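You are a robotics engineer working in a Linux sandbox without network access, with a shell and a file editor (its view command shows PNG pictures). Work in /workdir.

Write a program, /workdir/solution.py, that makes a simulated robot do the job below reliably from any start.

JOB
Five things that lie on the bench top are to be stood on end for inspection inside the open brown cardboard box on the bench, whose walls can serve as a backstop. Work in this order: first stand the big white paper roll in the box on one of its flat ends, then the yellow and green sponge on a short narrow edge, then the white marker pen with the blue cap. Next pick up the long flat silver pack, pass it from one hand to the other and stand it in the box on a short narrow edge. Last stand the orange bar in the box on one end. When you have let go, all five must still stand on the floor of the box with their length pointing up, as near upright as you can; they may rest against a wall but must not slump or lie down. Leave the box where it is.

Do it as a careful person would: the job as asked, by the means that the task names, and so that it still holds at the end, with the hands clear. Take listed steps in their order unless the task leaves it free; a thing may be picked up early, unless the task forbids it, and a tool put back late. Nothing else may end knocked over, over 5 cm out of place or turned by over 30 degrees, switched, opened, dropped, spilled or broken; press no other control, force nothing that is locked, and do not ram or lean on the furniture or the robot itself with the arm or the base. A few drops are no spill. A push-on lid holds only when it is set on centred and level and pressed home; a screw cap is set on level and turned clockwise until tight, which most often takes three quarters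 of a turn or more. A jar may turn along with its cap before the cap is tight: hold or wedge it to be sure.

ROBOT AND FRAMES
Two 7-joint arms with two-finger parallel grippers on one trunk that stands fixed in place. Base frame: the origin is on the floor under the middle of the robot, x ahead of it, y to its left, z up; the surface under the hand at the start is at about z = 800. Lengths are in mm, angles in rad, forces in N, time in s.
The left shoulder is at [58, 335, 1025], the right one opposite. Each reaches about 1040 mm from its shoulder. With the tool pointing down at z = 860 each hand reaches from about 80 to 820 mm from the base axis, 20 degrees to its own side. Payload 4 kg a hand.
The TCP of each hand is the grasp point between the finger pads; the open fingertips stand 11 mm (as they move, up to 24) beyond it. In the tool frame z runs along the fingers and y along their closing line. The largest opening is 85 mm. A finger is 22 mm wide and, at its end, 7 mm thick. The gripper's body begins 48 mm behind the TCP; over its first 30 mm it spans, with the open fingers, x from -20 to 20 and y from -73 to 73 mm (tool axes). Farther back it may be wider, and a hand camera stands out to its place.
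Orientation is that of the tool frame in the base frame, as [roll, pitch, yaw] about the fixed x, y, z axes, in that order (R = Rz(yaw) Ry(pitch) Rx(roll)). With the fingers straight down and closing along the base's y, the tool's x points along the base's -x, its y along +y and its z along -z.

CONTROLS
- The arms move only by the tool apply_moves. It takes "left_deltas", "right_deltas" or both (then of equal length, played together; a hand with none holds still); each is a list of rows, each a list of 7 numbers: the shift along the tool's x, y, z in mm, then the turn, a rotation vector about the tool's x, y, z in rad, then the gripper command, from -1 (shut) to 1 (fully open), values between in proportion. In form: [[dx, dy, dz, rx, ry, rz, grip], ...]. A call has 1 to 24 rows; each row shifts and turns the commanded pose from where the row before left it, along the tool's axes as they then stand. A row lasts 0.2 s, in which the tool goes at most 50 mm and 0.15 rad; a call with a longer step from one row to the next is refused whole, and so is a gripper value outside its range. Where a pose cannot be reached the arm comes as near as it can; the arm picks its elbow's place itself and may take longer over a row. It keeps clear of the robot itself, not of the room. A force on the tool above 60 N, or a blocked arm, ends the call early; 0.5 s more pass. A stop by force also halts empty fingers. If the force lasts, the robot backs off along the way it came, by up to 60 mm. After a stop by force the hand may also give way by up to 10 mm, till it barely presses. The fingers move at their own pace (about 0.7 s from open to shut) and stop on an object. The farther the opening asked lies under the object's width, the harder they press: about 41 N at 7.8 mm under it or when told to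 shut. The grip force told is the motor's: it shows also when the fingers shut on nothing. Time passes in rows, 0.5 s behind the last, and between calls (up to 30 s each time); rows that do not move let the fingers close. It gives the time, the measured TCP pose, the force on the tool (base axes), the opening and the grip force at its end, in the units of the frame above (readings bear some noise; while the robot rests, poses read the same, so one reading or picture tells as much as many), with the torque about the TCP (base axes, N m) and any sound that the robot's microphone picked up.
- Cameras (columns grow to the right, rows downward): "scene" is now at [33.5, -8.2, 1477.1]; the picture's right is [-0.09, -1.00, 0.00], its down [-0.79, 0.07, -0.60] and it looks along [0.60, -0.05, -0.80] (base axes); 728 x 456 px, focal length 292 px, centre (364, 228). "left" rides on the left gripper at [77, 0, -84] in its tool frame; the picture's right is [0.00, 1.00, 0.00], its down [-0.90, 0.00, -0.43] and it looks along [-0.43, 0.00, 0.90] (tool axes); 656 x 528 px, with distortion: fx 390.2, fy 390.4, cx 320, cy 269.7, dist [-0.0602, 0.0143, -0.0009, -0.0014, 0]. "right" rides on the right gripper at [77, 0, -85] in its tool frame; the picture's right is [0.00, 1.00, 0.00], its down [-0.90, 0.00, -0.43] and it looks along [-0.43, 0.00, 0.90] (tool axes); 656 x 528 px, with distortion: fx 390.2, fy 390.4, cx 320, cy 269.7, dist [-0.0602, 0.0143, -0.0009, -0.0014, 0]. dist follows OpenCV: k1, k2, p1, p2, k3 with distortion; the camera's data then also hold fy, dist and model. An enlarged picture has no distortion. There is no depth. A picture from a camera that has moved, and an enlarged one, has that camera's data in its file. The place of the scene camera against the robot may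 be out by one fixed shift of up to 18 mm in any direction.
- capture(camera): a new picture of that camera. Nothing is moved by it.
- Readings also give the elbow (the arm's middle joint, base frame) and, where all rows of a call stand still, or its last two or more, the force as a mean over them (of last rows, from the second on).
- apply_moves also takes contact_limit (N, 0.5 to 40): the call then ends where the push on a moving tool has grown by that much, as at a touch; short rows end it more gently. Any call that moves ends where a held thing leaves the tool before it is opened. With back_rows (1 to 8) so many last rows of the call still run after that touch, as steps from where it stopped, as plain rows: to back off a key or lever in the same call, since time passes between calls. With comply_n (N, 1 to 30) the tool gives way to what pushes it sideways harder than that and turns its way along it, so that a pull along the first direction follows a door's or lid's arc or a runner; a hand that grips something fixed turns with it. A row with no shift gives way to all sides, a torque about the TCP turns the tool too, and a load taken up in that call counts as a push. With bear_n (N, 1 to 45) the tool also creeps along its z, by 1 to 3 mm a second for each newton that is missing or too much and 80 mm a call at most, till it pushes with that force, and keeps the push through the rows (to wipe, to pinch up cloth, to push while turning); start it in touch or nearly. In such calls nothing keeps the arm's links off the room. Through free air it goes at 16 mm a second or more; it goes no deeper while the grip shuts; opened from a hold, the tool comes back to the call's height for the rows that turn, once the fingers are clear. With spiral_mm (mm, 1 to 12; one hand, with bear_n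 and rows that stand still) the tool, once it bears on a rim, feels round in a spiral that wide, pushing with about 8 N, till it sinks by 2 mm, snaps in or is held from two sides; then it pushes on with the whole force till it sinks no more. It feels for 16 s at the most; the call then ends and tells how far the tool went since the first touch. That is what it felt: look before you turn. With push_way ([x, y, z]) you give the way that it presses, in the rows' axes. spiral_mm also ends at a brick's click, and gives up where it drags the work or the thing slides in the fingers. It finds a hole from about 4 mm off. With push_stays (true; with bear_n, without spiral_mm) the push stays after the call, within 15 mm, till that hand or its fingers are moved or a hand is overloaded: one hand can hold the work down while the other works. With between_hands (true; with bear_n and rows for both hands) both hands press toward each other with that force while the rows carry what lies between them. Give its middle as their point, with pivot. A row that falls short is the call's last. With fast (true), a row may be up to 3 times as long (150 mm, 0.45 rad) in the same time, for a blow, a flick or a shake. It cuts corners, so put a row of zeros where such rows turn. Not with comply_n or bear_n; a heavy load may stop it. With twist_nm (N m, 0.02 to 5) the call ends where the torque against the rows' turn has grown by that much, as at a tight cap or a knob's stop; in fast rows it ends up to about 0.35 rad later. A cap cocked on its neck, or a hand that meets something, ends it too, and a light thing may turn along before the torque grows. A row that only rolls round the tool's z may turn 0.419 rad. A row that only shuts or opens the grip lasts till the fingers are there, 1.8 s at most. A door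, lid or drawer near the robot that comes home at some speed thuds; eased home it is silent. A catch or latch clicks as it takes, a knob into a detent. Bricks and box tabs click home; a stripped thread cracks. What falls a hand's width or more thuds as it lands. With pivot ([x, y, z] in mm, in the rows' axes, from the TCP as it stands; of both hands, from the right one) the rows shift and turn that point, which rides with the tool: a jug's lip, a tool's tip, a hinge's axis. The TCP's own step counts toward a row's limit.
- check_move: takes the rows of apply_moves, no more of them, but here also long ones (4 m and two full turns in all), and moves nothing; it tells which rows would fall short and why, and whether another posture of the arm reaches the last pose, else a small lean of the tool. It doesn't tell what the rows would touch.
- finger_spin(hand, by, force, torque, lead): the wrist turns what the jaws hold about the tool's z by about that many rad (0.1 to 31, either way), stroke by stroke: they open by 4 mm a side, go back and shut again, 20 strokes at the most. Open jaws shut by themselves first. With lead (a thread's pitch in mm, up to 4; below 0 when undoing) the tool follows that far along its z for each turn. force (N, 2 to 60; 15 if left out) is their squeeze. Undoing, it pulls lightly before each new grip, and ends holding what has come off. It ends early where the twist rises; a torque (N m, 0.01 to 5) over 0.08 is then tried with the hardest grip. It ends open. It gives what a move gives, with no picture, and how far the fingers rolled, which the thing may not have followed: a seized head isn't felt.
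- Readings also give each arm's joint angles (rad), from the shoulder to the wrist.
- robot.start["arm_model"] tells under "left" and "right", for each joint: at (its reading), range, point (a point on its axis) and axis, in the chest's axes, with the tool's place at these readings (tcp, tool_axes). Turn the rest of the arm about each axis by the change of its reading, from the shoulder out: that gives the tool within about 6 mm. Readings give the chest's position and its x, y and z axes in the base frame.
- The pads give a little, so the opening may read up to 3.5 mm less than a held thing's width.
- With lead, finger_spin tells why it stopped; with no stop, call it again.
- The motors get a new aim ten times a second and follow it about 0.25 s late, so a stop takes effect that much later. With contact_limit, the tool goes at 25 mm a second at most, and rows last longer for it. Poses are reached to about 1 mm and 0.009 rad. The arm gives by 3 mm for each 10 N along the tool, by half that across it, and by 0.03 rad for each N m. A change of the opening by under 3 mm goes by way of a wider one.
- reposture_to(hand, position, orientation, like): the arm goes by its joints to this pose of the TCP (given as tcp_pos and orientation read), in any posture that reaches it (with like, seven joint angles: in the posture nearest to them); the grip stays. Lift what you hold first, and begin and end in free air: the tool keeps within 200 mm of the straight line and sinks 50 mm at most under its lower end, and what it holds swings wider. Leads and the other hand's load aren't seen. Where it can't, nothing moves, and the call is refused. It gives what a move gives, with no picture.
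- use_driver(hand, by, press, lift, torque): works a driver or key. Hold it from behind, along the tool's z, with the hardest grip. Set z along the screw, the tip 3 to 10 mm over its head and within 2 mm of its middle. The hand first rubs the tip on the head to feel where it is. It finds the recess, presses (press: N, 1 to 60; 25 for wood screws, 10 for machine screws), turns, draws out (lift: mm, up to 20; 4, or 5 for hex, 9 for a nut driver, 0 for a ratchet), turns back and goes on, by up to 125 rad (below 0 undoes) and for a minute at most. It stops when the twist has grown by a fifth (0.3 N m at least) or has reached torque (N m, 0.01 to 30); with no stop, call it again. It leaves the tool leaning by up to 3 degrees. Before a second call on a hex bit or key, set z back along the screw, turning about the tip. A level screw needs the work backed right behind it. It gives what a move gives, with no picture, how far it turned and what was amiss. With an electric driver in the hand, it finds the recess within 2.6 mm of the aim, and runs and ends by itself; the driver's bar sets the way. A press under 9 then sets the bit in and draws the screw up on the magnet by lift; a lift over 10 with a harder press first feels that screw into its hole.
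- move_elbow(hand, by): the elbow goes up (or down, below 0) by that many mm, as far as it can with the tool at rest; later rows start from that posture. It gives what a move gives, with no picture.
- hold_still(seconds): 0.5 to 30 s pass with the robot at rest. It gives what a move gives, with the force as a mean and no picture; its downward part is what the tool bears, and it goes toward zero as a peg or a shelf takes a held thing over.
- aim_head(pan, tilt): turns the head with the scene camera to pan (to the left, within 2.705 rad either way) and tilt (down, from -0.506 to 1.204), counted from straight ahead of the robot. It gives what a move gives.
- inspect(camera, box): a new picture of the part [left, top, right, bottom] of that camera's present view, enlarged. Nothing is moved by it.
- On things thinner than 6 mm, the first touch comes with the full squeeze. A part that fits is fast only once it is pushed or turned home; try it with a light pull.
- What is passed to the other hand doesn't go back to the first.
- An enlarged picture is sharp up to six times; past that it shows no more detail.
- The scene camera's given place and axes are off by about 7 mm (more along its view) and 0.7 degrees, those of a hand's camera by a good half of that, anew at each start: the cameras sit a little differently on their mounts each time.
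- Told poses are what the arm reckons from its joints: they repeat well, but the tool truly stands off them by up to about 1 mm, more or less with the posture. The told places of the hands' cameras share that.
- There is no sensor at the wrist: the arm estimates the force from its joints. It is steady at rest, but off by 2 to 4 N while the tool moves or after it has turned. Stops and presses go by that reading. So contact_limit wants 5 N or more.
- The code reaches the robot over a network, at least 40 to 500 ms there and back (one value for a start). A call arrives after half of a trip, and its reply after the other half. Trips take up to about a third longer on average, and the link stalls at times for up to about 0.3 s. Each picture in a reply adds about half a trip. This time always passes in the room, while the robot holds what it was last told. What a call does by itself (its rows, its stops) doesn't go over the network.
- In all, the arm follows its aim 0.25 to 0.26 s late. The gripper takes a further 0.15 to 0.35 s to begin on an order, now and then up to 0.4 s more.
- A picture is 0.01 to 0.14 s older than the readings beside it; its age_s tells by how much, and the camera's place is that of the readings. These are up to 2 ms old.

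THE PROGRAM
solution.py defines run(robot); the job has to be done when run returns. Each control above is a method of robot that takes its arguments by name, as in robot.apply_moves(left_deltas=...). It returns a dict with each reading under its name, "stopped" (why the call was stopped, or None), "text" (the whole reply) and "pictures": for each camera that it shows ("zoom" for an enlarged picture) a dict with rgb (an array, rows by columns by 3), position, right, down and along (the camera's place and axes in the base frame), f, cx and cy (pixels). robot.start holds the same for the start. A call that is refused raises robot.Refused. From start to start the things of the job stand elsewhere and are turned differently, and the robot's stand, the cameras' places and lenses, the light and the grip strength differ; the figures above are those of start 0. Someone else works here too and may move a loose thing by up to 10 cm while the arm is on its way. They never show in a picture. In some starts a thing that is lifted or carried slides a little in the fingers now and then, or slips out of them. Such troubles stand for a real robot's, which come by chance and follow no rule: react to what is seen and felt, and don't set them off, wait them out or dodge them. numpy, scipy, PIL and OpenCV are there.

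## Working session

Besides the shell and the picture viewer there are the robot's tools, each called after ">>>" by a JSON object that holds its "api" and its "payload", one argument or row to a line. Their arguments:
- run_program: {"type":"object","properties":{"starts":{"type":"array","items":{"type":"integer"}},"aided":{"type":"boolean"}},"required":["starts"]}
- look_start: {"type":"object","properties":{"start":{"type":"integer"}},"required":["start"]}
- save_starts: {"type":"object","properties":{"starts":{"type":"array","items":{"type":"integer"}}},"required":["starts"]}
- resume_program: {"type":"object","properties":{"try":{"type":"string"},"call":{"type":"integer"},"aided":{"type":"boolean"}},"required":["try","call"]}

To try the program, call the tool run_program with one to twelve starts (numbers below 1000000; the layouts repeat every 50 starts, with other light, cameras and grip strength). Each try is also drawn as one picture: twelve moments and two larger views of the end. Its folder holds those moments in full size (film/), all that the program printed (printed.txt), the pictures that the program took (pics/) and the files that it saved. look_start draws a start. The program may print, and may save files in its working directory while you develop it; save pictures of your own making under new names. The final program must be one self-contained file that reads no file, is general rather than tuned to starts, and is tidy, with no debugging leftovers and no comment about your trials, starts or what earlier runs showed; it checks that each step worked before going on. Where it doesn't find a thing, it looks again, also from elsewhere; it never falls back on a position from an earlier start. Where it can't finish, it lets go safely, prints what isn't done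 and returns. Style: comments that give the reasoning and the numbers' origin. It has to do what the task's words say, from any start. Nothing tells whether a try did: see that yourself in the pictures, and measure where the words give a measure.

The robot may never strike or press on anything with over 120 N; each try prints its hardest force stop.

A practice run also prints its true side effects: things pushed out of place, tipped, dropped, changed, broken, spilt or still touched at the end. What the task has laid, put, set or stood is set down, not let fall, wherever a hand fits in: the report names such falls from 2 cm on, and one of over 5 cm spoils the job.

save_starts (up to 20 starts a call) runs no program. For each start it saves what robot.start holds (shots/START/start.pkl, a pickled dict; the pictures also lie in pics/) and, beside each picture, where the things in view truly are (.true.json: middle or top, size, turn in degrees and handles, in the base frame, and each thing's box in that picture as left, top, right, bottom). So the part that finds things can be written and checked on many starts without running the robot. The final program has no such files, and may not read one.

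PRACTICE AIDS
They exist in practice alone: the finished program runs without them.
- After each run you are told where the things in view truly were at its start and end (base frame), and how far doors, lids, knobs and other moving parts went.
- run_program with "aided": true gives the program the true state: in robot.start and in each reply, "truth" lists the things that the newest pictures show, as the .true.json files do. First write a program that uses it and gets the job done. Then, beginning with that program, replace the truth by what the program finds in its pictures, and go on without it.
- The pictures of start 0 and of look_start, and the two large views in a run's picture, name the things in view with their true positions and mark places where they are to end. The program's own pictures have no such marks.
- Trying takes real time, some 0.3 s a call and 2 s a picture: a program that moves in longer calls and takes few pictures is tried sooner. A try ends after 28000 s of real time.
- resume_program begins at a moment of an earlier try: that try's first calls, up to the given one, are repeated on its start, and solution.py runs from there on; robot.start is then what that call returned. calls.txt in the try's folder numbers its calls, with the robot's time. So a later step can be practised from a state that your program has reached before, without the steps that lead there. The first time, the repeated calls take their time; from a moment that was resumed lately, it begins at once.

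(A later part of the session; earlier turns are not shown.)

```bash
cd /workdir; cat src/d_room.py src/e_plan.py
```

```text
# ------------------------------------------------------------------------------------------
# The room: what there is to keep clear of
# ------------------------------------------------------------------------------------------

CLOSE_GAP = 7.0  # least clearance in slow, straight moves
TIGHT_GAP = 2.0  # the same, where nothing else is left
TRAVEL_GAP = 25.0  # least clearance on the way from one place to the next


def block_distance(excess):
    """Signed distance from a block, given by how much each coordinate exceeds its extent."""
    return np.linalg.norm(np.maximum(excess, 0), axis=-1) + np.minimum(excess.max(-1), 0)


def ball_gap(centres, radii, other_centres, other_radii):
    """Least gap between two sets of balls; either set may be a stack of sets."""
    squares = ((centres ** 2).sum(-1)[..., :, None] + (other_centres ** 2).sum(-1)[..., None, :]
               - 2 * centres @ np.swapaxes(other_centres, -1, -2))
    return (np.sqrt(np.maximum(squares, 0)) - radii[:, None] - other_radii).min((-1, -2))


@dataclass
class Room:
    arms: dict
    joints: dict
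    corner: np.ndarray = None  # the bench top's front left corner
    box: np.ndarray = None  # the carton's pose; its origin is on the bench, x along its length
    things: dict = field(default_factory=dict)  # the poses of the things that no hand holds
    least_gap: float = CLOSE_GAP

    def copy(self, without=None):
        things = {kind: where for kind, where in self.things.items() if kind is not without}
        return replace(self, joints=dict(self.joints), things=things)

    def in_box(self, points):
        return (abs((points - self.box[:3, 3]) @ self.box[:3, :2]) < BOX_OUTER).all(-1)

    def boxed(self):
        return [kind for kind, where in self.things.items() if self.in_box(where[:3, 3])]

    def way_out(self, kind, where):
        """The shift that draws a thing on the bench out from under the carton's flaps."""
        points = carry(inverse(self.box) @ where, kind.outline())
        outside = abs(points[:, :2]) - BOX_OUTER
        nearest = outside.max(1).argmin()
        side = outside[nearest].argmax()
        lacking = FLAP_REACH + CLOSE_GAP - outside[nearest, side]
        if lacking <= 0 or self.in_box(where[:3, 3]):
            return np.zeros(3)
        return lacking * np.sign(points[nearest, side]) * self.box[:3, side] + 3 * Z

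    def box_distance(self, points):
        """Distance from the bench top and from the carton's floor, walls and flaps."""
        local = carry(inverse(self.box), points)
        outside = np.maximum(abs(local[..., 0]) - BOX_INNER[0], abs(local[..., 1]) - BOX_INNER[1])
        above = points[..., 2] - RIM_Z
        flap = BOX_WALL + np.interp(above, [-FLAP_DROP, 0], [FLAP_REACH, 5])
        walls = block_distance(np.stack([np.maximum(-outside, outside - flap), above], -1))
        return np.minimum(walls, points[..., 2] - np.where(outside < 0, FLOOR_Z, BENCH_Z))

    def furniture_distance(self, points):
        """Distance from the fittings around the work area, which are fixed to the bench."""
        x, y = np.moveaxis(points[..., :2] - self.corner, -1, 0)
        z = points[..., 2]
        shelf = block_distance(np.stack([-x, 50 - y], -1))
        scale = block_distance(np.stack([340 - x, y + 925, z - 935], -1))
        display = block_distance(np.stack([640 - x, y + 950, z - 1250], -1))
        snack = block_distance(np.stack([abs(x - 530) - 72, abs(y + 140) - 55, z - 845], -1))
        low = np.where(self.in_box(points), np.inf, np.minimum(scale, snack))
        return np.minimum.reduce([shelf, display, low, 830 - x])

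    def thing_distance(self, points):
        distance = np.full(points.shape[:-1], np.inf)
        for kind, where in self.things.items():
            local = abs(carry(inverse(where), points))
            if kind.is_round:
                excess = np.stack([np.hypot(local[..., 0], local[..., 1]), local[..., 2]], -1) - kind.half[1:]
            else:
                excess = local - kind.half
            distance = np.minimum(distance, block_distance(excess))
        return distance

    def hand_gap(self, tools, shape):
        """Clearance of a hand from its surroundings, for each pose of the tool."""
        points = carry(tools, shape.centres)
        distance = np.minimum.reduce([self.box_distance(points) + shape.slack,
                                      self.furniture_distance(points), self.thing_distance(points)])
        return (distance - shape.radii).min(-1)

    def arm_balls(self, hand, joints):
        tool, centres, radii = self.arms[hand].outline(joints)
        return np.concatenate([centres, carry(tool, ROUGH_HAND[:, :3])], -2), np.r_[radii, ROUGH_HAND[:, 3]]

    def link_gap(self, hand, joints):
        """Clearance of an arm's links from the room, and of the whole arm from the robot's body."""
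        centres, radii = self.arm_balls(hand, joints)
        count = len(radii) - len(ROUGH_HAND)
        links = centres[..., :count, :]
        room = np.minimum(self.box_distance(links), self.furniture_distance(links)) - radii[:count]
        head = block_distance(np.stack([np.hypot(centres[..., 0] + 20, centres[..., 1]) - 100,
                                        centres[..., 2] - 1560], -1)) - radii
        base = self.arms[hand].shoulder - np.outer([0, 90, 180, 270], Z)
        return np.minimum.reduce([
            room.min(-1), head.min(-1),
            ball_gap(centres[..., count - 2:, :], radii[count - 2:], links[..., :4, :], radii[:4]),
            ball_gap(centres[..., count - 2:, :], radii[count - 2:], base, np.full(4, 60.0))])

    def gap(self, hand, joints, shape, beside=None):
        """Clearance of an arm in each posture from everything, the other arm included.

        `beside` is the other hand's shape, for the finer check that hands close together need.
        """
        tools = self.arms[hand].tool(joints)
        other = OTHER[hand]
        mine, theirs = self.arm_balls(hand, joints), self.arm_balls(other, self.joints[other])
        if beside is None:
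            apart = np.minimum(ball_gap(*mine, *theirs) - 15,
                               ball_gap(carry(tools, shape.centres[::3]), shape.radii[::3], *theirs))
        else:
            links = -len(ROUGH_HAND)
            their_hand = carry(self.arms[other].tool(self.joints[other]), beside.centres)
            apart = np.minimum.reduce([
                ball_gap(mine[0][..., :links, :], mine[1][:links], *theirs),
                ball_gap(*mine, theirs[0][:links], theirs[1][:links]),
                ball_gap(carry(tools, shape.centres), shape.radii, their_hand, beside.radii)])
        return np.minimum.reduce([self.hand_gap(tools, shape), self.link_gap(hand, joints), apart])


# ------------------------------------------------------------------------------------------
# Planning moves
# ------------------------------------------------------------------------------------------

SWIVELS = np.linspace(-1.2, 1.2, 13)
PARK = np.array([-0.4, -0.48, 0, 2.15, 0, 1.47, 0])  # the hand hangs beside the trunk, short of the bench


def posture_for(room, hand, tools, shape, beside=None):
    """The best posture at the first pose from which straight moves pass through the others.

    Returns (cost, joints at the first pose, joints at the last), or None if there is none.
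    """
    arm = room.arms[hand]
    joints, fine = arm.postures(np.array(tools), SWIVELS)
    joints = joints[0][fine[0]]
    if not fine.any(1).all():
        return None
    joints = joints[room.link_gap(hand, joints) > room.least_gap]
    if not len(joints):
        return None
    paths, fine = arm.follow(arm.settle(joints, tools[0]), tools[1:])
    paths = paths[fine]
    if not len(paths):
        return None
    # Best is a short way there, with the elbow up, the wrist bent and all joints well in range.
    room_left = np.minimum(paths - arm.low, arm.high - paths).min((1, 2))
    link_gap = room.link_gap(hand, paths).min(1)
    costs = (0.5 * abs(paths[:, 0] - room.joints[hand]).max(1) + 0.4 * abs(paths[:, 0, 2])
             + 4 * np.maximum(0, 0.25 - abs(paths[:, :, 5]).min(1))
             + 4 * np.maximum(0, 0.2 - room_left) + np.maximum(0, 45 - link_gap) / 15)
    for best in np.argsort(costs)[:5]:
        gap = room.gap(hand, paths[best], shape, beside).min()
        if gap >= room.least_gap:
            return costs[best] + max(0, 16 - gap) / 8, paths[best, 0], paths[best, -1]
    return None


def plan_look(room, hand, target):
    """A posture in which the hand's camera looks down on a point as steeply as can be, or None."""
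    heading = np.arctan2(*(target - room.arms[hand].shoulder)[1::-1])
    aim = pose([-95, 0, 276])  # in the tool frame, 400 mm along the camera's axis
    for slant, swing in grid([25, 40, 55, 70], [0, -35, 35]) * DEG:
        tool = pose(target, turn(Z, heading + swing) @ turn(Y, -slant)) @ HALF_TURN @ inverse(aim)
        found = posture_for(replace(room, least_gap=TRAVEL_GAP), hand, [tool], hand_shape([FULL_OPENING]))
        if found:
            return found[1]
    return None


def route(room, hand, goal, shape, beside=None):
    """Postures that lead to the goal on straight lines in joint space, or None.

    Where the direct line is not free, two trees of postures are grown toward each other.
    """
    arm, start = room.arms[hand], room.joints[hand]
    is_carrying, shape = shape.slack.max() == HELD_SLACK, shape._replace(slack=0)
    end_gaps = room.gap(hand, np.array([start, goal]), shape, beside)
    # A carried thing stays over the bench, where it can be found again should it fall.
    end_places = arm.tool(np.array([start, goal]))[:, :3, 3]
    limits = (min(room.corner[0] + 40, end_places[:, 0].min() - 5),
              max(room.corner[1] - 40, end_places[:, 1].max() + 5))

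    def is_free(first, second):
        count = int(abs(second - first).sum() / 0.06) + 2
        postures = np.linspace(first, second, count)
        for part in (postures[2::5], postures):
            places = arm.tool(part)[:, :3, 3]
            if is_carrying and ((places[:, 0] < limits[0]) | (places[:, 1] > limits[1])).any():
                return False
            away = abs(part[:, None] - [start, goal]).max(-1)  # the ends may be tighter than the way
            needed = np.minimum(TRAVEL_GAP, (end_gaps - 2 + 40 * away).min(-1))
            if (room.gap(hand, part, shape, beside) < needed).any():
                return False
        return True

    if is_free(start, goal):
        return [goal]
    random = np.random.default_rng(0)
    trees = [[[start]], [[goal]]]  # each branch is the list of postures from the tree's root
    for attempt in range(500):
        spread = 0.25 + attempt / 250
        aim = np.clip(start + random.random() * (goal - start) + random.normal(0, spread, 7), arm.low, arm.high)
        if abs(aim[5]) < 0.3 or room.gap(hand, aim, shape, beside) < TRAVEL_GAP:
            continue
        grown = []
        for tree in trees:
            branch = min(tree, key=lambda branch: abs(branch[-1] - aim).max() + 0.2 * len(branch))
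            if is_free(branch[-1], aim):
                tree.append(branch + [aim])
                grown.append(tree[-1])
        if len(grown) == 2:
            path = grown[0] + grown[1][-2::-1]
            break
    else:
        return None
    for _ in range(3):  # pull the corners in as far as the room allows
        for i in range(len(path) - 2, 0, -1):
            if is_free(path[i - 1], path[i + 1]):
                del path[i]
                continue
            for joint in range(7):
                trial = path[i].copy()
                trial[joint] += 0.5 * ((path[i - 1][joint] + path[i + 1][joint]) / 2 - trial[joint])
                if is_free(path[i - 1], trial) and is_free(trial, path[i + 1]):
                    path[i] = trial
    return path[1:]


# ------------------------------------------------------------------------------------------
# Planning grips and places
# ------------------------------------------------------------------------------------------

HOVER = 130.0  # how far from a thing the hand waits and looks before it goes in
LEAN = 4.0 * DEG  # pack and bar are let go at this lean, a little short of the wall
LEAN_GAP = 3.0
REGRIP_COST = 3.0
PLAY = 2.0  # clearance that is planned on top, for the grip as it turns out

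# A way for a hand to get to a thing at `where`, or to bring it there.  `hover` is the offset
# from the gripping pose to the waiting pose; `joints` and `end_joints` are the postures in them.
Reach = namedtuple("Reach", "cost hand where grip opening hover joints end_joints")

# A place in the carton.  `stand` is the upright thing's pose in the carton's frame.  The way in
# starts `setback` nearer to the robot than straight above.
Spot = namedtuple("Spot", "hand grip stand setback")


class Hold(namedtuple("Hold", "kind hand grip")):
    def suits(self, spot):
        """Whether this is the spot's grip, but for what a thing may slide."""
        distance, angle = difference(spot.grip, self.grip)
        return spot.hand == self.hand and distance < 20 and angle < 11 * DEG


def cheapest(reaches):
    return min(filter(None, reaches), key=lambda reach: reach.cost, default=None)


def plan_reach(room, hand, kind, where, grip, beside=None):
    """How the hand gets to this grip on a thing and away with it, or None."""
    room, tool = room.copy(without=kind), where @ grip
    if tool[2, 2] > -0.2 or room.arms[hand].stretch(tool) > MAX_STRETCH:
        return None
    for penalty, opening in enumerate((free_opening(kind), release_opening(kind))):
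        shape = hand_shape([opening, kind.held_width])
        if room.hand_gap(tool, shape) >= room.least_gap:
            break
    else:
        return None
    drawn = shifted(tool, room.way_out(kind, where))
    for steepness in (0.25, 1.5):  # in along the fingers shows the thing best; steeper needs less room
        hover = HOVER * unit(steepness * Z - tool[:3, 2])
        if room.in_box(where[:3, 3]):
            hover *= (RIM_Z + TRAVEL_GAP - FLOOR_Z) / hover[2]
        lift = between(drawn, shifted(drawn, hover), 25, 1)
        if room.hand_gap(lift, carrying_shape(kind, grip)).min() < room.least_gap:
            continue
        found = posture_for(room, hand, [shifted(tool, hover), tool], shape, beside)
        if found:
            return Reach(found[0] + steepness / 3 + penalty, hand, where, grip, opening, hover, *found[1:])
    return None


def plan_pick(room, hand, kind, where, grips, beside=None):
    """The best of the grips that the hand can take on a thing, or None."""
    return cheapest(plan_reach(room, hand, kind, variant, grip, beside)
                    for variant in symmetries(kind, where) for grip in grips)


def plan_any_pick(room, hands, kind, where):
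    """A grip that only serves to move the thing.  Slanting ones are best, for they can stand it up."""
    for least_gap, slants in itertools.product((CLOSE_GAP, TIGHT_GAP), ((60, 72), (84,), (48, 96, 110, 125))):
        reach = cheapest(plan_pick(replace(room, least_gap=least_gap), hand, kind, where, side_grips(kind, slants))
                         for hand in hands)
        if reach:
            return reach
    return None


def plan_transfer(room, hold, places, spot, in_air=False):
    """Bring a held thing to one of the places, at which the hand of the spot can get its grip.

    Returns the reaches of both, or None.  Unless the thing stays in the air, the first hand is
    gone by the time the second comes.
    """
    kind, hand, grip = hold
    places = places[room.hand_gap(places @ grip, carrying_shape(kind, grip)) > room.least_gap]
    places = places[room.thing_distance(carry(places, kind.outline())).min(1) > 45]
    found = []
    for where in np.random.default_rng(0).permutation(places)[:300]:
        bring = plan_reach(room, hand, kind, where, grip)
        if not bring:
            continue
        if not spot:
            return bring, None
        later = room.copy()
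        later.joints[hand] = bring.end_joints if in_air or hand == spot.hand else PARK
        beside = hand_shape([bring.opening, kind.held_width]) if in_air else None
        fetch = plan_pick(later, spot.hand, kind, where, [spot.grip], beside)
        if fetch:
            found.append((bring, fetch))
        if len(found) == 12:
            break
    return min(found, key=lambda pair: pair[0].cost + pair[1].cost, default=None)


def bench_places(room, kind, grip, standing):
    """Poses on the free front part of the bench, well away from its edges."""
    x, y, yaw = grid(room.corner[0] + np.arange(100, 300, 45), np.arange(-300, 301, 50), np.arange(24) * 15 * DEG).T
    if standing:
        places = pose(np.c_[x, y, np.full_like(x, BENCH_Z + kind.half[2])], turn(Z, yaw)) @ upright(top_of(grip))
    else:
        places = pose(np.c_[x, y, np.full_like(x, BENCH_Z + kind.half[0])], turn(Z, yaw) @ LYING)
    return places[abs(carry(inverse(room.box), places[:, :3, 3])[:, :2] / (BOX_OUTER + 110)).max(1) > 1]


def air_places(room, giver):
    """Level poses a little over the bench, with the giver's end toward the giver's side."""
    side = np.sign(room.arms[giver].shoulder[1])
    x, y, yaw = grid(room.corner[0] + np.arange(100, 250, 45), np.arange(-150, 151, 50), np.arange(45, 136, 15) * DEG).T
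    return pose(np.c_[x, y, np.full_like(x, BENCH_Z + 75)], turn(Z, side * yaw) @ LYING)


def way_in(tools, setback):
    """For poses at which a thing is let go: the pose over the rim and the one halfway in.

    Moving along the fingers keeps the hand's distance from the near wall's rim.
    """
    halfway = backed(tools, 60)
    rise = RIM_Z + TRAVEL_GAP - FLOOR_Z - (halfway - tools)[..., 2:3, 3]
    return shifted(halfway, rise * Z - setback * unit(tools[..., :3, 2] * [1, 1, 0])), halfway


def way_samples(tools, setback):
    entry, halfway = way_in(tools, setback)
    return np.stack([tools, (tools + halfway) / 2, halfway]
                    + [halfway + share * (entry - halfway) for share in (0.15, 0.3, 0.5, 0.75, 1)], -3)


def free_stands(kind, box, shoulder):
    """Upright poses all over the carton, in its frame, and their costs; x faces the hand."""
    span = BOX_INNER - kind.half[0] - 12
    x, y, swing = grid(np.linspace(-span[0], span[0], 21), np.linspace(-span[1], span[1], 17),
                       np.arange(-45, 46, 15) * DEG).T
    shoulder = carry(inverse(box), shoulder[None])[0]
    return pose(np.c_[x, y, np.full_like(x, BOX_WALL + kind.half[2])],
                turn(Z, np.arctan2(shoulder[1] - y, shoulder[0] - x) + swing)), np.zeros(len(x))


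def leaning_stands(kind, grip):
    """Poses along the walls from which the thing tips the last bit onto the wall, with costs.

    Flat on the wall is best.  Set askew, it rests on its seam and one edge, which holds as well.
    """
    poses, costs = [], []
    for skew in np.arange(-45, 46, 15) * DEG:
        leaning = pose(axes=turn(Z, skew) @ turn(Y, -LEAN)) @ pose(Z * kind.half[2])  # wall toward -x
        body = -carry(leaning, kind.outline())[:, 0].min()
        fingers = -carry(leaning @ grip, finger_balls(release_opening(kind))[:, :3])[:, 0].min()
        foot = max(body, fingers) + LEAN_GAP
        tipping = (foot - body) / np.cos(skew) / (kind.size[2] - kind.seam)
        for quarter in range(4):
            depth, span = BOX_INNER[quarter % 2], BOX_INNER[1 - quarter % 2] - kind.half[1] - 15
            feet = grid([foot - depth], np.arange(-span, span, 10), [BOX_WALL])
            poses.append(pose(axes=turn(Z, quarter * np.pi / 2)) @ pose(feet) @ leaning)
            costs.append(np.full(len(feet), tipping / (2 * DEG) + (skew / (35 * DEG)) ** 2))
    return np.concatenate(poses), np.concatenate(costs)


def reachable_spots(room, kind, hand, grip):
    """The places where a hand with this grip can stand the thing, and their costs."""
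    arm, shape, least_gap = room.arms[hand], placing_shape(kind, grip), room.least_gap + PLAY
    poses, pose_costs = leaning_stands(kind, grip) if kind.seam else free_stands(kind, room.box, arm.shoulder)
    poses = poses @ upright(top_of(grip))
    tools = room.box @ poses @ grip
    left = np.flatnonzero(arm.stretch(tools) < MAX_STRETCH - 3)
    left = np.random.default_rng(0).permutation(left)
    for thinning, most in ((9, 250), (1, 120)):  # a quick look at a few of the balls spares most of the work
        left = left[room.hand_gap(tools[left], Shape(*(part[::thinning] for part in shape))) > least_gap][:most]
    spots, costs = [], []
    for setback in (0, 60):
        if not len(left):
            break
        way = way_samples(tools[left], setback)
        gaps = room.hand_gap(way[:, 2::2], shape).min(1)
        link_gaps = np.inf
        for end in (way[:, 0], way[:, -1]):
            joints, fine = arm.postures(end, SWIVELS[2::4])
            link_gaps = np.minimum(link_gaps, np.where(fine, room.link_gap(hand, joints), -1))
        gaps = np.minimum(gaps, link_gaps.max(1))
        stretch = arm.stretch(way).max(1)
        good = (gaps > least_gap) & (stretch < MAX_STRETCH - 3)
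        gaps = np.minimum(gaps, room.hand_gap(tools[left], Shape(*(part[shape.slack == 0] for part in shape))))
        spots += [Spot(hand, grip, stand, setback) for stand in poses[left[good]]]
        costs += list((pose_costs[left] + np.maximum(0, 22 - gaps) ** 2 / 50
                       + np.maximum(0, stretch - 700) / 15)[good])
        left = left[~good]
    return spots, costs


def spot_options(room, kind, hands, hold=None):
    """The places for a thing with any of its grips, and their costs.

    A grip that needs a regrip costs more.  So does a steep one on a slender thing, because the
    hand's camera then sees it end on and can hardly tell how it leans.
    """
    options = [], []
    offers = list(itertools.product(hands, side_grips(kind, kind.slants))) + ([hold[1:]] if hold else [])
    for hand, grip in offers:
        spots, costs = reachable_spots(room.copy(without=kind), kind, hand, grip)
        if not spots:
            continue
        if hold:
            is_direct = grip is hold.grip
        else:
            is_direct = kind is PACK or kind not in room.things or plan_pick(room, hand, kind, room.things[kind], [grip])
        steepness = 0 if kind in (ROLL, SPONGE) else max(0, 60 - np.arccos(abs(grip[2, 2])) / DEG)
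        options[0].extend(spots)
        options[1].extend(cost + (0 if is_direct else REGRIP_COST) + steepness / 4 for cost in costs)
    return options


def plan_layout(options, least_gap):
    """One place for each thing such that no hand comes near a thing that stands already.

    `options` maps the things, in their order, to (spots, costs).  The last thing has the least
    choice, so the search runs backward, keeping the best partial layouts.
    """
    beam = [(0.0, {})]
    for kind in reversed(options):
        spots, costs = options[kind]
        if not spots:
            return {}
        kept = np.argsort(costs)[:500]
        spots, costs = [spots[i] for i in kept], np.array(costs)[kept]
        centres, radius = kind.footprint()
        discs = carry(np.array([spot.stand for spot in spots]), centres)[..., :2]
        cells = np.unique(np.round(discs.mean(1) / 30), axis=0, return_inverse=True)[1].ravel()
        known_gaps, extended = {}, []
        for cost, chosen in beam:
            gaps = np.full(len(spots), np.inf)
            for later, spot in chosen.items():
                if id(spot) not in known_gaps:
                    known_gaps[id(spot)] = standing_gaps(discs, radius, kind.size[2], sweep(later, spot))
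                gaps = np.minimum(gaps, known_gaps[id(spot)])
            # The pen falls at the lightest touch, so it gets the most room.
            crowding = np.maximum(0, (40 if kind is PEN else 28) - gaps) ** 2 / 120
            totals = cost + costs + np.where(gaps > least_gap + PLAY, crowding, np.inf)
            ranked = np.argsort(totals)
            best_in_cell = ranked[np.sort(np.unique(cells[ranked], return_index=True)[1])]
            extended += [(totals[i], {kind: spots[i], **chosen})
                         for i in best_in_cell[:12 if chosen else 40] if np.isfinite(totals[i])]
        beam = sorted(extended, key=lambda entry: entry[0])[:400]
    return beam[0][1] if beam else {}


def sweep(kind, spot):
    """Balls (in the carton's frame) that hand and thing pass through."""
    shape = placing_shape(kind, spot.grip)
    centres = carry(way_samples(spot.stand @ spot.grip, spot.setback), shape.centres)
    return np.c_[centres.reshape(-1, 3), np.tile(shape.radii, len(centres))]


def standing_gaps(discs, radius, height, balls):
    """Clearance from the balls of a thing that stands on each group of discs."""
    above = np.maximum(balls[:, 2] - BOX_WALL - height, 0)
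    balls, above = balls[above - balls[:, 3] < 40], above[above - balls[:, 3] < 40]
    beside = np.maximum(cdist(discs.reshape(-1, 2), balls[:, :2]) - radius, 0)
    gaps = (np.sqrt(beside ** 2 + above ** 2) - balls[:, 3]).min(1, initial=np.inf)
    return gaps.reshape(len(discs), -1).min(1)
```

```bash
cd /workdir; cat src/f_bot.py src/g_views.py
```

```text
# ------------------------------------------------------------------------------------------
# Driving the robot
# ------------------------------------------------------------------------------------------

class Bot:
    """The robot's controls in terms of poses and openings.  A stopped move raises a Setback."""

    def __init__(self, robot):
        self.robot = robot
        self.room = Room({hand: Arm(robot.start, hand) for hand in HANDS}, {})
        self.note(robot.start)
        self.openings = {hand: self.width(hand) for hand in HANDS}  # as ordered

    def note(self, reply):
        self.reading = reply
        self.room.joints.update({hand: np.array(reply[f"{hand}_joint angles"]) for hand in HANDS})
        return reply["stopped"]

    def tool(self, hand):
        axes = Rotation.from_euler("xyz", self.reading[f"{hand}_orientation"]).as_matrix()
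        return pose(self.reading[f"{hand}_tcp_pos"], axes)

    def width(self, hand):
        return self.reading[f"{hand}_width"]

    def grips(self, hand, kind):
        """Whether the fingers press on something as wide as this thing.  Each pad gives by 2 mm."""
        return abs(self.width(hand) - kind.held_width) < 5 and self.reading[f"{hand}_grasp_force"] > 1.5

    def rows(self, hand, poses):
        steps = inverse(np.array([self.tool(hand), *poses[:-1]])) @ poses
        grip = np.clip(2 * self.openings[hand] / FULL_OPENING - 1, -1, 1)
        return np.c_[steps[:, :3, 3], Rotation.from_matrix(steps[:, :3, :3]).as_rotvec(), np.full(len(steps), grip)]

    def play(self, paths, **options):
        """Run the hands through equally many poses each.  Returns why they stopped, if they did."""
        rows = {f"{hand}_deltas": self.rows(hand, poses) for hand, poses in paths.items()}
        for first in range(0, max(map(len, rows.values())), 24):
            part = {name: deltas[first:first + 24].tolist() for name, deltas in rows.items()}
            if self.note(self.robot.apply_moves(**part, **options)):
                return self.reading["stopped"]
        return None

    def glide(self, hand, *goals, step=30, **options):
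        """Move on straight lines, `step` mm to a row."""
        poses = [self.tool(hand)]
        for goal in goals:
            poses.extend(between(poses[-1], goal, step, 0.1))
        if self.play({hand: np.array(poses[1:])}, **options):
            raise Setback(f"the {hand} hand was stopped: {self.reading['stopped']}")

    def together(self, goals):
        """Move both hands at once, each on a straight line to its goal."""
        paths = {hand: between(self.tool(hand), goal, 30, 0.13) for hand, goal in goals.items()}
        count = max(map(len, paths.values()))
        if self.play({hand: path[np.minimum(np.arange(count), len(path) - 1)] for hand, path in paths.items()}):
            raise Setback(f"the hands were stopped: {self.reading['stopped']}")

    def set_opening(self, hand, opening):
        if opening != self.openings[hand]:
            self.openings[hand] = opening
            self.play({hand: self.tool(hand)[None]})

    def travel(self, hand, goal, shape, beside=None):
        """Go to a posture on a way that is clear of everything."""
        path = route(self.room, hand, goal, shape, beside)
        if path is None:
            raise DeadEnd(f"the {hand} arm finds no free way")
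        for corner in path:
            if not any(self.advance(hand, corner) for _ in range(20)):
                raise Setback(f"the {hand} arm does not get there")

    def advance(self, hand, goal):
        """Make one leg toward a posture.  Returns whether it was the last.

        Short legs keep the robot on the planned line.  It often refuses those that begin or end
        with a straight wrist; then a shorter one is tried, and last of all plain rows.
        """
        arm, start = self.room.arms[hand], self.room.joints[hand]
        way = max(abs(goal - start).max(), 0.01)
        for share in 1 / np.ceil(way / np.array([0.9, 0.6, 0.3])):
            joints = start + share * (goal - start)
            if share < 1 and abs(joints[5]) < 0.15:
                continue
            tool = arm.tool(joints)
            angles = Rotation.from_matrix(tool[:3, :3]).as_euler("xyz")
            try:
                stopped = self.note(self.robot.reposture_to(hand=hand, position=tool[:3, 3].tolist(),
                                                            orientation=angles.tolist(), like=joints.tolist()))
                break
            except self.robot.Refused:
                continue
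        else:
            stopped = self.glide(hand, *arm.tool(np.linspace(start, joints, 5)[1:]))
        if stopped:
            raise Setback(f"the {hand} arm was stopped: {stopped}")
        return share == 1

    def park(self, hand, beside=None):
        """Take an empty hand out of the other's way and out of the scene camera's view."""
        goal = np.r_[PARK[:6], np.clip(self.room.joints[hand][6], -2.6, 2.6)]
        if abs(goal - self.room.joints[hand]).max() > 0.3:
            self.travel(hand, goal, hand_shape([self.openings[hand]]), beside)

    def touch_down(self, hand, goal):
        """Lower a held thing until it bears, which is expected to be at the goal.

        The force reading wanders, so a touch that comes early counts only if it repeats.
        """
        last = np.inf
        for _ in range(4):
            path = between(self.tool(hand), shifted(goal, -15 * Z), 2, 0.1)
            if not self.play({hand: path}, contact_limit=5):
                raise Setback("it met nothing to stand on")
            height = self.tool(hand)[2, 3] - goal[2, 3]
            if height < 2.5 or height > last - 1:
                return
            last = height


# ------------------------------------------------------------------------------------------
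# Pictures and the cameras' true places
# ------------------------------------------------------------------------------------------

# The map of the bench plane: 1 mm to a pixel, rows along x and columns along y.  It spans what
# the arms can reach.
MAP_ORIGIN = np.array([200.0, -700.0, BENCH_Z])
MAP_SHAPE = (950, 1350)
FAR = 5000.0

# Each colour's pale and deep tone as the logarithms of (red over green, blue over yellow),
# measured in pictures in which the bench top was set to grey.
PALETTE = {"grey": ((0, 0), (0.02, -0.06)),
           "silver": ((-0.04, 0.08), (-0.08, 0.17)),
           "blue": ((-0.17, 0.38), (-0.4, 0.75)),
           "teal": ((-0.45, 0.2), (-0.8, 0.47)),
           "green": ((-0.22, -0.04), (-0.6, -0.12)),
           "yellow": ((0.07, -0.55), (0.14, -0.8)),
           "brown": ((0.22, -0.4), (0.35, -0.6)),
           "orange": ((0.42, -0.95), (0.58, -1.8)),
           "red": ((0.6, -0.3), (1.4, -0.8))}


@dataclass
class View:
    """A picture without distortion.  The camera's frame has x right, y down and z ahead."""
    camera: str
    image: np.ndarray
    frame: np.ndarray
    lens: np.ndarray
    white: np.ndarray = 1.0  # the colour that this camera gives to grey
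    blockers: tuple = ()  # a cloud of points for each known convex body that may be in the way

    @classmethod
    def of(cls, camera, picture):
        lens = np.array([[picture["f"], 0, picture["cx"]], [0, picture.get("fy", picture["f"]), picture["cy"]], Z])
        lens[:2, 2] -= 0.5  # OpenCV counts from the first pixel's middle
        image = np.asarray(picture["rgb"], np.float32)
        if picture.get("dist") is not None:
            image = cv2.undistort(image, lens, np.array(picture["dist"]))
        axes = Rotation.from_matrix(np.transpose([picture[name] for name in ("right", "down", "along")]))
        return cls(camera, image, pose(picture["position"], axes.as_matrix()), lens)

    @property
    def eye(self):
        return self.frame[:3, 3]

    def project(self, points):
        rays = (points - self.eye) @ self.frame[:3, :3] @ self.lens.T
        return rays[..., :2] / np.maximum(rays[..., 2:], 1e-3)

    def shows(self, points, margin=2):
        pixels = self.project(points)
        return ((pixels > margin) & (pixels < np.array(self.image.shape[1::-1]) - 1 - margin)).all(-1)

    def depth(self, points):
        return np.maximum((points - self.eye) @ self.frame[:3, 2], 1)

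    @cached_property
    def tones(self):
        """Logarithms of brightness, of red over green and of blue over yellow."""
        glare = np.clip((self.image.max(2, keepdims=True) - 245) / 10, 0, 1)  # white that is burnt out has no cast
        red, green, blue = cv2.split(np.log(self.image / (self.white + glare * (1 - self.white)) + 8))
        return np.dstack([(red + green + blue) / 3, red - green, blue - (red + green) / 2]).astype(np.float32)

    @cached_property
    def colours(self):
        """For each pixel, the number of the nearest colour in the palette."""
        tint = blurred(self.tones[..., 1:], 1)
        distances = []
        for pale, deep in np.array(list(PALETTE.values()), np.float32):
            depth = np.clip((tint - pale) @ (deep - pale) / np.sum((deep - pale) ** 2), 0, 1)
            distances.append(((tint - pale - depth[..., None] * (deep - pale)) ** 2).sum(2))
        return np.argmin(distances, 0)

    def first_hit(self, clouds, pixels):
        """The depth at which each pixel's ray first meets the convex hull of one of the clouds.

        The hulls are widened by 1.5 mm, so that they take in the outlines that they stand for.
        """
        rays = np.c_[pixels, np.ones(len(pixels))] @ np.linalg.inv(self.lens).T @ self.frame[:3, :3].T
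        depths = np.full(len(rays), np.inf)
        for points in clouds:
            faces = np.unique(ConvexHull(points - self.eye).equations.round(5), axis=0)
            slopes = (rays @ faces[:, :3].T + 1e-9).astype(np.float32)
            crossings = np.float32(1.5 - faces[:, 3]) / slopes
            entering = np.where(slopes < 0, crossings, 0).max(1)
            leaving = np.where(slopes > 0, crossings, np.inf).min(1)
            depths = np.minimum(depths, np.where(entering < leaving, entering, np.inf))
        return depths

    @cached_property
    def free_depth(self):
        """How far each pixel sees before something known blocks its view."""
        rows, columns = (np.arange(1, size, 3) for size in self.image.shape[:2])
        depth = np.minimum(self.first_hit(self.blockers, grid(rows, columns)[:, ::-1]), FAR).astype(np.float32)
        depth = cv2.resize(depth.reshape(len(rows), -1), self.image.shape[1::-1], interpolation=cv2.INTER_NEAREST)
        return cv2.erode(depth * (self.image.max(2) > 0), disc(2), borderValue=0)

    def on_map(self, image, height=BENCH_Z):
        """An image of this view, projected onto a level plane.  What it does not show is zero."""
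        to_rays = self.lens @ self.frame[:3, :3].T @ np.c_[Y, X, [*MAP_ORIGIN[:2], height] - self.eye]
        ahead = np.add.outer(to_rays[2, 1] * np.arange(MAP_SHAPE[0]), to_rays[2, 0] * np.arange(MAP_SHAPE[1]))
        mapped = cv2.warpPerspective(image, to_rays, MAP_SHAPE[::-1], flags=cv2.INTER_LINEAR | cv2.WARP_INVERSE_MAP)
        mapped[ahead + to_rays[2, 2] <= 0] = 0
        return mapped


def blurred(image, sigma):
    return cv2.GaussianBlur(image, (0, 0), sigma)


def sampled(image, pixels):
    """The image's values at a table of places; zero outside of it."""
    return cv2.remap(image, pixels.astype(np.float32), None, cv2.INTER_LINEAR)


def disc(radius):
    size = 2 * int(np.clip(round(radius), 1, 25)) + 1
    return cv2.getStructuringElement(cv2.MORPH_ELLIPSE, (size, size))


def speckle_map(view):
    """The fine pattern in a view, on the bench plane, and where it is seen steeply enough to match."""
    grey = np.log(view.image.mean(2) + 10)
    pattern = view.on_map(grey)
    rows, columns = np.ogrid[:MAP_SHAPE[0], :MAP_SHAPE[1]]
    x, y, height = view.eye - MAP_ORIGIN
    usable = (view.on_map(np.ones_like(grey)) > 0.99) & (np.hypot(rows - x, columns - y) < 1.6 * height)
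    return (blurred(pattern, 1) - blurred(pattern, 3)) * usable, usable


def speckle_matches(first, second, search):
    """Pairs of points on the bench plane at which two speckle maps show the same patch."""
    half, pairs = 24, []
    usable = cv2.erode((first[1] & second[1]).astype(np.uint8), np.ones((2 * half + 9,) * 2), borderValue=0)
    padded = np.pad(second[0], search)
    for row, column in 50 * np.argwhere(usable[::50, ::50]):
        patch = first[0][row - half:row + half, column - half:column + half]
        window = padded[row - half:row + half + 2 * search, column - half:column + half + 2 * search]
        scores = cv2.matchTemplate(window, patch, cv2.TM_CCOEFF_NORMED)
        i, j = np.unravel_index(scores.argmax(), scores.shape)
        if scores[i, j] < 0.6 or not (0 < i < 2 * search and 0 < j < 2 * search):
            continue
        peaks = np.array([scores[i - 1:i + 2, j], scores[i, j - 1:j + 2]])
        bends = np.diff(peaks, 2)[:, 0]
        if bends.max() < -0.1:  # a speck matches sharply both ways, a plain edge does not
            offset = np.array([i, j]) - search + (peaks[:, 0] - peaks[:, 2]) / (2 * bends)
            pairs.append(MAP_ORIGIN + [[row, column, 0], [*(offset + [row, column]), 0]])
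    return np.reshape(pairs, (-1, 2, 3))


def small_move(values):
    """The pose given by three shifts and a rotation vector."""
    return pose(values[..., :3], Rotation.from_rotvec(values[..., 3:]).as_matrix())


def calibrate(views):
    """How each camera truly sits against its told frame.

    All views must agree on where each speck of the bench top lies.  The hands' own places are
    known to 1 mm, so views from several places and rolls tie all three cameras to the robot.
    """
    cameras = ("scene", *HANDS)
    spreads = np.array([[15] * 3 + [0.7 * DEG] * 3] + 2 * [[4] * 3 + [0.4 * DEG] * 3])  # as given
    values = np.zeros((3, 6))
    for search in (55, 5):
        mounts = dict(zip(cameras, small_move(values)))
        placed = [replace(view, frame=view.frame @ mounts[view.camera]) for view in views]
        maps = [speckle_map(view) for view in placed]
        seen_in, rays = [], []
        for pair in itertools.combinations(range(len(views)), 2):
            if any(views[i].camera != "scene" for i in pair):
                for points in speckle_matches(*(maps[i] for i in pair), search):
                    seen_in.append(pair)
                    rays.append([carry(inverse(placed[i].frame), point[None])[0] for i, point in zip(pair, points)])
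        told = np.array([view.frame for view in views])[np.array(seen_in)]
        owners = np.array([cameras.index(view.camera) for view in views])[np.array(seen_in)]
        rays = np.array(rays)

        def misses(trial):
            frames = told @ small_move(trial.reshape(3, 6) * spreads)[owners]
            eyes, ways = frames[..., :3, 3], (frames[..., :3, :3] @ rays[..., None])[..., 0]
            points = eyes + ways * (BENCH_Z - eyes[..., 2:]) / ways[..., 2:]
            return np.r_[(points[:, 0] - points[:, 1])[:, :2].ravel(), trial]

        trial = (values / spreads).ravel()
        for loss, scale in (("soft_l1", 2), ("cauchy", 1)):  # some matches lie off the bench plane
            trial = least_squares(misses, trial, loss=loss, f_scale=scale).x
        values = trial.reshape(3, 6) * spreads
    return dict(zip(cameras, small_move(values)))


def bench_top(views):
    """The bench's front left corner: that of the quadrant which holds the most speckle."""
    specks, seen = np.zeros(MAP_SHAPE), np.zeros(MAP_SHAPE, bool)
    for view in views:
        pattern, usable = speckle_map(view)
        # Speckle is everywhere, so it passes a median; single edges do not.
        strength = cv2.medianBlur(np.uint8(np.minimum(4000 * blurred(abs(pattern), 1.5), 255)), 21)
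        greyish = view.on_map(blurred(np.float32(view.colours == 0), 2)) > 0.5
        specks = np.maximum(specks, greyish * strength / np.median(strength[usable & greyish]))
        seen |= usable
    votes = np.where(seen, np.where(specks > 0.5, 1, -1), 0)[:450]  # short of where the carton stands
    row, column = np.unravel_index(votes[::-1].cumsum(0)[::-1].cumsum(1).argmax(), votes.shape)
    return MAP_ORIGIN[:2] + [row, column]


def white_of(views):
    """The colour that a camera gives to the grey bench top, which fills most of these views."""
    pixels = np.concatenate([view.on_map(view.image)[150:450:6, 300:1100:6].reshape(-1, 3) for view in views])
    pixels = pixels[(pixels.min(1) > 90) & (pixels.max(1) < 245)]
    return np.median(pixels / pixels.mean(1, keepdims=True), axis=0)
```

```bash
cd /workdir; cat src/h_fit.py
```

```text
# ------------------------------------------------------------------------------------------
# Fitting outlines to pictures
# ------------------------------------------------------------------------------------------

# A model is a list of convex parts, each given by points on it and by its colours.
Part = namedtuple("Part", "points colours")


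def loft(colours, corner, *sections):
    """A part from its sections (z, half thickness, half width), with rounded corners."""
    ways = turn(Z, (np.arange(32) + 0.5) * np.pi / 16)[:, :2, 0]
    rings = []
    for z, *half in sections:
        radius = min(corner, *half)
        rings.append(np.c_[np.sign(ways) * (np.array(half) - radius) + radius * ways, np.full(len(ways), z)])
    return Part(np.concatenate(rings), colours)


def mirrored(*sections):
    return [(side * z, *half) for side in (-1, 1) for z, *half in sections]


def wrapper(kind, colours, corner, belly, fin):
    """A body that is full up to z = belly and runs out into a flat fin from z = fin on."""
    x, y, z = kind.half
    return [loft(colours, corner, *mirrored((belly, x, y), ((belly + fin) / 2, 0.7 * x, y), (fin, 1, y))),
            loft(colours, 0, *mirrored((z - 0.6, 0.3, y)))]


def carton_panels():
    """Points that span each of the carton's walls, and each of its flaps."""
    walls, flaps, rim = [], [], RIM_Z - BENCH_Z
    profile = [(3, rim), (-1, rim - 3), (FLAP_REACH - 2, rim - FLAP_DROP + 2), (FLAP_REACH - 6, rim - FLAP_DROP + 1)]
    for quarter in range(4):
        depth, span, swing = BOX_OUTER[quarter % 2], BOX_OUTER[1 - quarter % 2], turn(Z, quarter * np.pi / 2)
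        walls.append(grid([depth - BOX_WALL, depth], [-span, span], [0, rim + 1]) @ swing.T)
        flaps.append([(depth + out, y, z) for out, z in profile for y in (5 - span, span - 5)] @ swing.T)
    return walls, flaps


# All shapes are measured in enlarged pictures.
WALLS, FLAPS = carton_panels()
CARTON = [Part(points, ("brown",)) for points in (np.concatenate(WALLS), *FLAPS)]
MODELS = {ROLL: [loft(("grey",), 33, *mirrored((40, 33, 33)))],
          SPONGE: [loft(("green", "yellow"), 2, *mirrored((40, 16, 32), (44.3, 16, 30), (46, 15.5, 26)))],
          PEN: [loft(("blue",), 9, (-67.5, 7.5, 7.5), (-65, 9, 9), (-19, 9, 9)),
                loft(("grey",), 9, (-19, 8.4, 8.4), (59, 8.4, 8.4)),
                loft(("blue",), 9, (59, 8.4, 8.4), (67.5, 8.4, 8.4))],
          PACK: wrapper(PACK, ("silver",), 6, 58, 72),
          BAR: wrapper(BAR, ("orange", "teal"), 6, 37, 51)}


def likeness(view, colours, scale, in_box):
    """How much each pixel looks like a part of these colours, from 0 to 1.

    In the carton's brown light colours fade, but whatever is not brown there is a thing.  On the
    bench, white things are told by having no specks, which darken it by about a seventh.
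    """
    def has(*names):
        return np.isin(view.colours, [list(PALETTE).index(name) for name in names]).astype(np.float32)

    brightness = blurred(view.tones[..., 0], max(0.8, 0.4 * scale))
    if in_box:
        wanted = 1 - has("brown")
    elif "grey" in colours:
        specks = blurred(np.minimum(cv2.morphologyEx(brightness, cv2.MORPH_BLACKHAT, disc(3 * scale)), 0.15), scale)
        smooth = has("grey", "silver") * np.clip(1.6 - specks / 0.03, 0, 1)
        return cv2.morphologyEx(smooth, cv2.MORPH_OPEN, disc(2 * scale))
    elif "silver" in colours:  # the deep shadow under the pack's ends is as bluish as the pack
        wanted = has("silver") * (brightness > np.median(brightness[view.colours == 0]) - 0.55)
    else:
        wanted = has(*colours)
    wanted = cv2.morphologyEx(wanted, cv2.MORPH_OPEN, disc(1))
    if "orange" in colours and not in_box:  # in the shade and under its print the bar looks brown
        wanted = np.maximum(wanted, cv2.dilate(wanted, disc(10 * scale)) * (1 - has("grey", "silver")))
    return cv2.morphologyEx(wanted, cv2.MORPH_CLOSE, disc((4 if "orange" in colours else 2.5) * scale))  # over the print


def climb(score, spreads, widths, boldness=1.0):
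    """The numbers with the best score, by the cross-entropy method, at ever finer blur widths.

    `spreads` are their likely sizes; a slight pull toward zero settles what the picture leaves open.
    Returns the score and the numbers.
    """
    random = np.random.default_rng(0)
    mean, spread, count = np.zeros(len(spreads)), boldness * np.diag(spreads), 1500
    for width in np.repeat(widths, 3):
        trials = mean + random.normal(size=(count, len(mean))) @ spread.T
        scores = score(trials, width) - 0.007 * ((trials / spreads) ** 2).sum(1)
        best = trials[np.argsort(-scores)[:30]]
        mean, count = best.mean(0), 400
        spread = np.linalg.cholesky(2 * np.cov(best.T) + 1e-4 * np.diag(spreads) ** 2)
    return scores.max(), mean


# `score` is 1 for an outline that fits perfectly and is nearly all in view.
Fit = namedtuple("Fit", "score where")


def best_fit(fits):
    return max(fits, key=lambda fit: fit.score, default=Fit(0, None))


class Match:
    """Measures how well a model's outline fits a view of the neighbourhood of a point."""

    def __init__(self, view, model, near, in_box=False):
        self.view, self.model = view, model
        self.scale = view.lens[0, 0] / max(view.depth(near), 100)  # pixels to the mm
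        tones = view.tones * np.float32([1, 2, 2])  # a change of tint tells more than one of light
        self.layers = {colours: np.dstack([tones, likeness(view, colours, self.scale, in_box)])
                       for colours in {part.colours for part in model}}
        self.softened = {}

    def outline(self, where, count):
        """For each part: points on its visible outline, and a step of one pixel outward from each.

        Both are in the model's frame, so they hold for nearby poses too.
        """
        view = self.view
        eye, ahead = carry(inverse(where), view.eye[None])[0], view.frame[:3, 2] @ where[:3, :3]
        axis = unit(-eye)  # hulls are taken on a plane that faces the eye
        side = unit(np.cross(axis, np.eye(3)[abs(axis).argmin()]))
        plane = np.array([side, np.cross(axis, side)])

        def flat(points):
            return ((points - eye) @ plane.T / np.maximum((points - eye) @ axis, 1)[:, None]).astype(np.float32)

        hulls = [part.points[cv2.convexHull(flat(part.points), returnPoints=False)[:, 0]] for part in self.model]
        edges = [np.linalg.norm(np.roll(flat(hull), -1, 0) - flat(hull), axis=1) for hull in hulls]
        spacing = sum(edge.sum() for edge in edges) / count
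        ranges = [np.linalg.norm(hull.mean(0) - eye) for hull in hulls]
        outlines = []
        for i, (part, hull, edge) in enumerate(zip(self.model, hulls, edges)):
            places = np.interp(np.arange(0, edge.sum(), spacing), np.r_[0, edge.cumsum()], np.arange(len(hull) + 1))
            first, second = hull[places.astype(int) % len(hull)], hull[(places.astype(int) + 1) % len(hull)]
            points = first + places[:, None] % 1 * (second - first)
            steps = unit(np.cross(second - eye, first - eye)) * abs((points - eye) @ ahead)[:, None] / view.lens[0, 0]
            shown = np.ones(len(points), bool)
            for j, other in enumerate(self.model):
                if j != i and (ranges[j] < ranges[i] or other.colours == part.colours):
                    border = flat(hulls[j])
                    shown &= [cv2.pointPolygonTest(border, tuple(map(float, point)), False) < 0
                              for point in flat(points + 0.5 * steps)]
            if shown.any():
                outlines.append((part.colours, points[shown], steps[shown]))
        return outlines

    def rate(self, poses, outline, width):
        """For each pose, three means over the outline, comparing `width` pixels in and out.

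        They are: how much more the inside looks like the model than the outside does; how strong
        an edge of any kind there is; and how much of the outline is in view.
        """
        terms = []
        for colours, points, steps in outline:
            if (colours, width) not in self.softened:
                self.softened[colours, width] = blurred(self.layers[colours], width / 2)
            sides = [self.view.project(carry(poses, points + sign * width * steps)) for sign in (-1, 1)]
            inner, outer = (sampled(self.softened[colours, width], pixels) for pixels in sides)
            free = np.minimum(*(sampled(self.view.free_depth, pixels) for pixels in sides))
            shown = np.float32(free > self.view.depth(carry(poses, points)))
            change = (inner - outer) * shown[..., None]
            edge = np.linalg.norm(cv2.blur(change[..., :3], (7, 1)), axis=2)  # specks average out along an edge
            edge = edge / (edge + 0.25)
            alike = change[..., 3]
            if "grey" in colours:  # floor and shelves are as plain as white things: only an edge parts them
                alike = alike + np.minimum(inner[..., 3], outer[..., 3]) * np.minimum(1.5 * edge, 1)
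            terms.append([alike, edge, shown])
        return np.concatenate(terms, 2).mean(2)

    def judge(self, where):
        alike, _, shown = self.rate(where[None], self.outline(where, 240), max(3 * self.scale, 3))[:, 0]
        return Fit(alike / max(shown, 0.6), where)  # an outline that is mostly hidden proves little

    def refine(self, where, shift=6.0, angle=6 * DEG):
        """The best fit near a pose, which may be shifted level and turned about the vertical."""
        def moves(values):
            return pose(where[:3, 3] + values * [1, 1, 0], turn(Z, values[..., 2]) @ where[:3, :3])

        def score(trials, width):
            alike, edge, _ = self.rate(moves(trials), self.outline(moves(trials.mean(0)), 240), min(width, 14))
            return alike + 2 * edge  # colours bleed into shadows, so edges count for more

        widths = [max(5 * self.scale, 4), max(2.5 * self.scale, 3), 2.5, 1.5]
        return self.judge(moves(climb(score, np.array([shift, shift, angle]), widths)[1]))

    def search(self, rest, places, allowed, angles):
        """Fits of the model resting like `rest` at the allowed places of a level grid.

        Only those places are tried at which the model's first part would have its colour.
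        """
        first = self.model[0]
        anchor = rest[:3, :3] @ first.points.mean(0)
        places = places + (rest[2, 3] + anchor[2]) * Z
        pixels = self.view.project(places)
        hits = (allowed & (sampled(blurred(self.layers[first.colours][..., 3], 3 * self.scale), pixels) > 0.6)
                & (sampled(self.view.free_depth, pixels) > self.view.depth(places)))
        count, patches = cv2.connectedComponents(np.uint8(hits))
        found = []
        for patch in np.argsort(-np.bincount(patches.ravel(), minlength=count)[1:])[:6] + 1:
            points = places[patches == patch]
            points = points[::len(points) // 600 + 1]
            rated = []
            for swing in turn(Z, angles):
                poses = pose(points - swing @ anchor, swing @ rest[:3, :3])
                outline = self.outline(pose(poses[:, :3, 3].mean(0), poses[0, :3, :3]), 70)
                alike = self.rate(poses, outline, max(6 * self.scale, 4))[0]
                rated.append((alike.max(), poses[alike.argmax()]))
            found.append(max(rated, key=lambda entry: entry[0]))
        found.sort(key=lambda entry: -entry[0])
        return [self.refine(where) for alike, where in found[:2] if alike > max(0.15, 0.6 * found[0][0])]


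TW,NC,TH,PULL=0.0,0.02,0.35,1
def edge_field(view):
    """The direction of the edge at each pixel, as a vector of twice its angle, and its strength.

    Doubling the angle makes it the same whether the light side is left or right.
    """
    tones = blurred(np.log(view.image + 40), 1.3)  # the offset keeps the grain in dark parts small
    tones = tones + TW * (tones - tones.mean(2, keepdims=True))  # gloss and shade come and go; colours stay
    dx, dy = (cv2.Sobel(tones, cv2.CV_32F, *order) / 8 for order in ((1, 0), (0, 1)))
    strength = np.sqrt((dx ** 2 + dy ** 2).sum(2))
    field = np.dstack([(dx ** 2 - dy ** 2).sum(2), 2 * (dx * dy).sum(2)])
    return field * ((view.free_depth == FAR) / (strength ** 2 + NC ** 2))[..., None], strength


class Imprint:
    """The edges that a thing shows in the fingers, noted while its grip is still known.

    Later pictures are compared with this one, so errors of camera and model cancel out.
    """

    def __init__(self, view, kind, tool, grip):
        field, strength = edge_field(view)
        where = tool @ inverse(grip)
        clouds = [carry(where, part.points) for part in MODELS[kind]]
        corners = view.project(np.concatenate(clouds))
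        ridge = (strength >= 0.9 * cv2.dilate(strength, disc(1))) & (np.linalg.norm(field, axis=2) > TH)
        pixels = np.argwhere(ridge)[:, ::-1]
        pixels = pixels[((pixels > corners.min(0) - 12) & (pixels < corners.max(0) + 12)).all(1)]
        pixels = np.random.default_rng(0).permutation(pixels)[:2500]
        depths = view.first_hit(clouds, pixels)
        pixels, depths = pixels[np.isfinite(depths)][:800], depths[np.isfinite(depths)][:800]
        rays = np.c_[pixels, np.ones(len(pixels))] @ np.linalg.inv(view.lens).T
        self.points = carry(inverse(where) @ view.frame, depths[:, None] * rays)
        self.edges = field[pixels[:, 1], pixels[:, 0]]
        # Between two flat pads a thing can slide and turn about their closing line.  Roll and
        # sponge show only one end, which tells little of their turn, and a turn hardly harms them.
        self.spreads = np.array([4, 0.4, 4, (1 if kind in (ROLL, SPONGE) else 3) * DEG])

    def track(self, view, tool, grip):
        """The present grip, given the last known one, and how well the edges agree (0 to 1)."""
        def moves(values):
            slide = pose(values[..., :3] + 8 * Z, turn(Y, values[..., 3])) @ pose(-8 * Z)  # about the pads' middle
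            return tool @ slide @ inverse(grip)

        def score(trials, width):
            return (sampled(fields[width], view.project(carry(moves(trials), self.points))) * self.edges).sum(2).mean(1) * PULL

        field = edge_field(view)[0]
        fields = {width: blurred(field, width) for width in (4, 2.5, 1.5, 0.8)}
        # Stripes in the print give false peaks, hence several climbs.
        climbs = [climb(score, self.spreads, list(fields), boldness) for boldness in (0.25, 0.9, 1.5)]
        agreement, values = max(climbs, key=lambda entry: entry[0])
        return inverse(moves(values)) @ tool, agreement / (self.edges ** 2).sum(1).mean()


def finger_clouds(tool, opening):
    """Points that span each finger and its links."""
    fingers, links = finger_balls(opening)[:, :3], hand_balls(opening)
    links = links[(links[:, 3] <= 10) & (links[:, 2] > -95) & (abs(links[:, 0]) < 20)]
    links = (links[:, None, :3] + links[:, None, 3:] * np.r_[np.eye(3), -np.eye(3)]).reshape(-1, 3)
    return tuple(carry(tool, points[points[:, 1] * side > 0]) for points in (fingers, links) for side in (-1, 1))


def rests(kind):
    """The ways in which a thing can rest on a level surface at z = 0, the usual one first."""
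    x, y, z = kind.half
    flat, on_edge, on_end = pose(x * Z, LYING), pose(y * Z, LYING @ turn(Z, np.pi / 2)), pose(z * Z)
    return {ROLL: [flat, on_end], SPONGE: [flat, on_edge, on_end], PEN: [flat, on_end, on_end @ HALF_TURN]}.get(
        kind, [flat, on_edge])


def find(match, kind, places, allowed):
    """The best fit of a thing that rests in any way at the allowed places of a level grid."""
    fits = []
    for number, rest in enumerate(rests(kind)):
        is_disc = kind.is_round and abs(rest[2, 2]) > 0.9
        angles = np.arange(1 if is_disc else 36 if kind is PEN else 18) * 10 * DEG
        doubt = 0.06 if number else 0  # an unusual rest needs more proof
        fits += [Fit(score - doubt, where) for score, where in match.search(rest, places, allowed, angles)]
    return best_fit(fits)


def level_grid(region, height, step):
    """A table of places at a height, over a region given by its least and greatest corner."""
    xs, ys = (np.arange(low, high, step) for low, high in np.transpose(region)[:2])
    return grid(xs, ys, [height]).reshape(len(xs), len(ys), 3)
```

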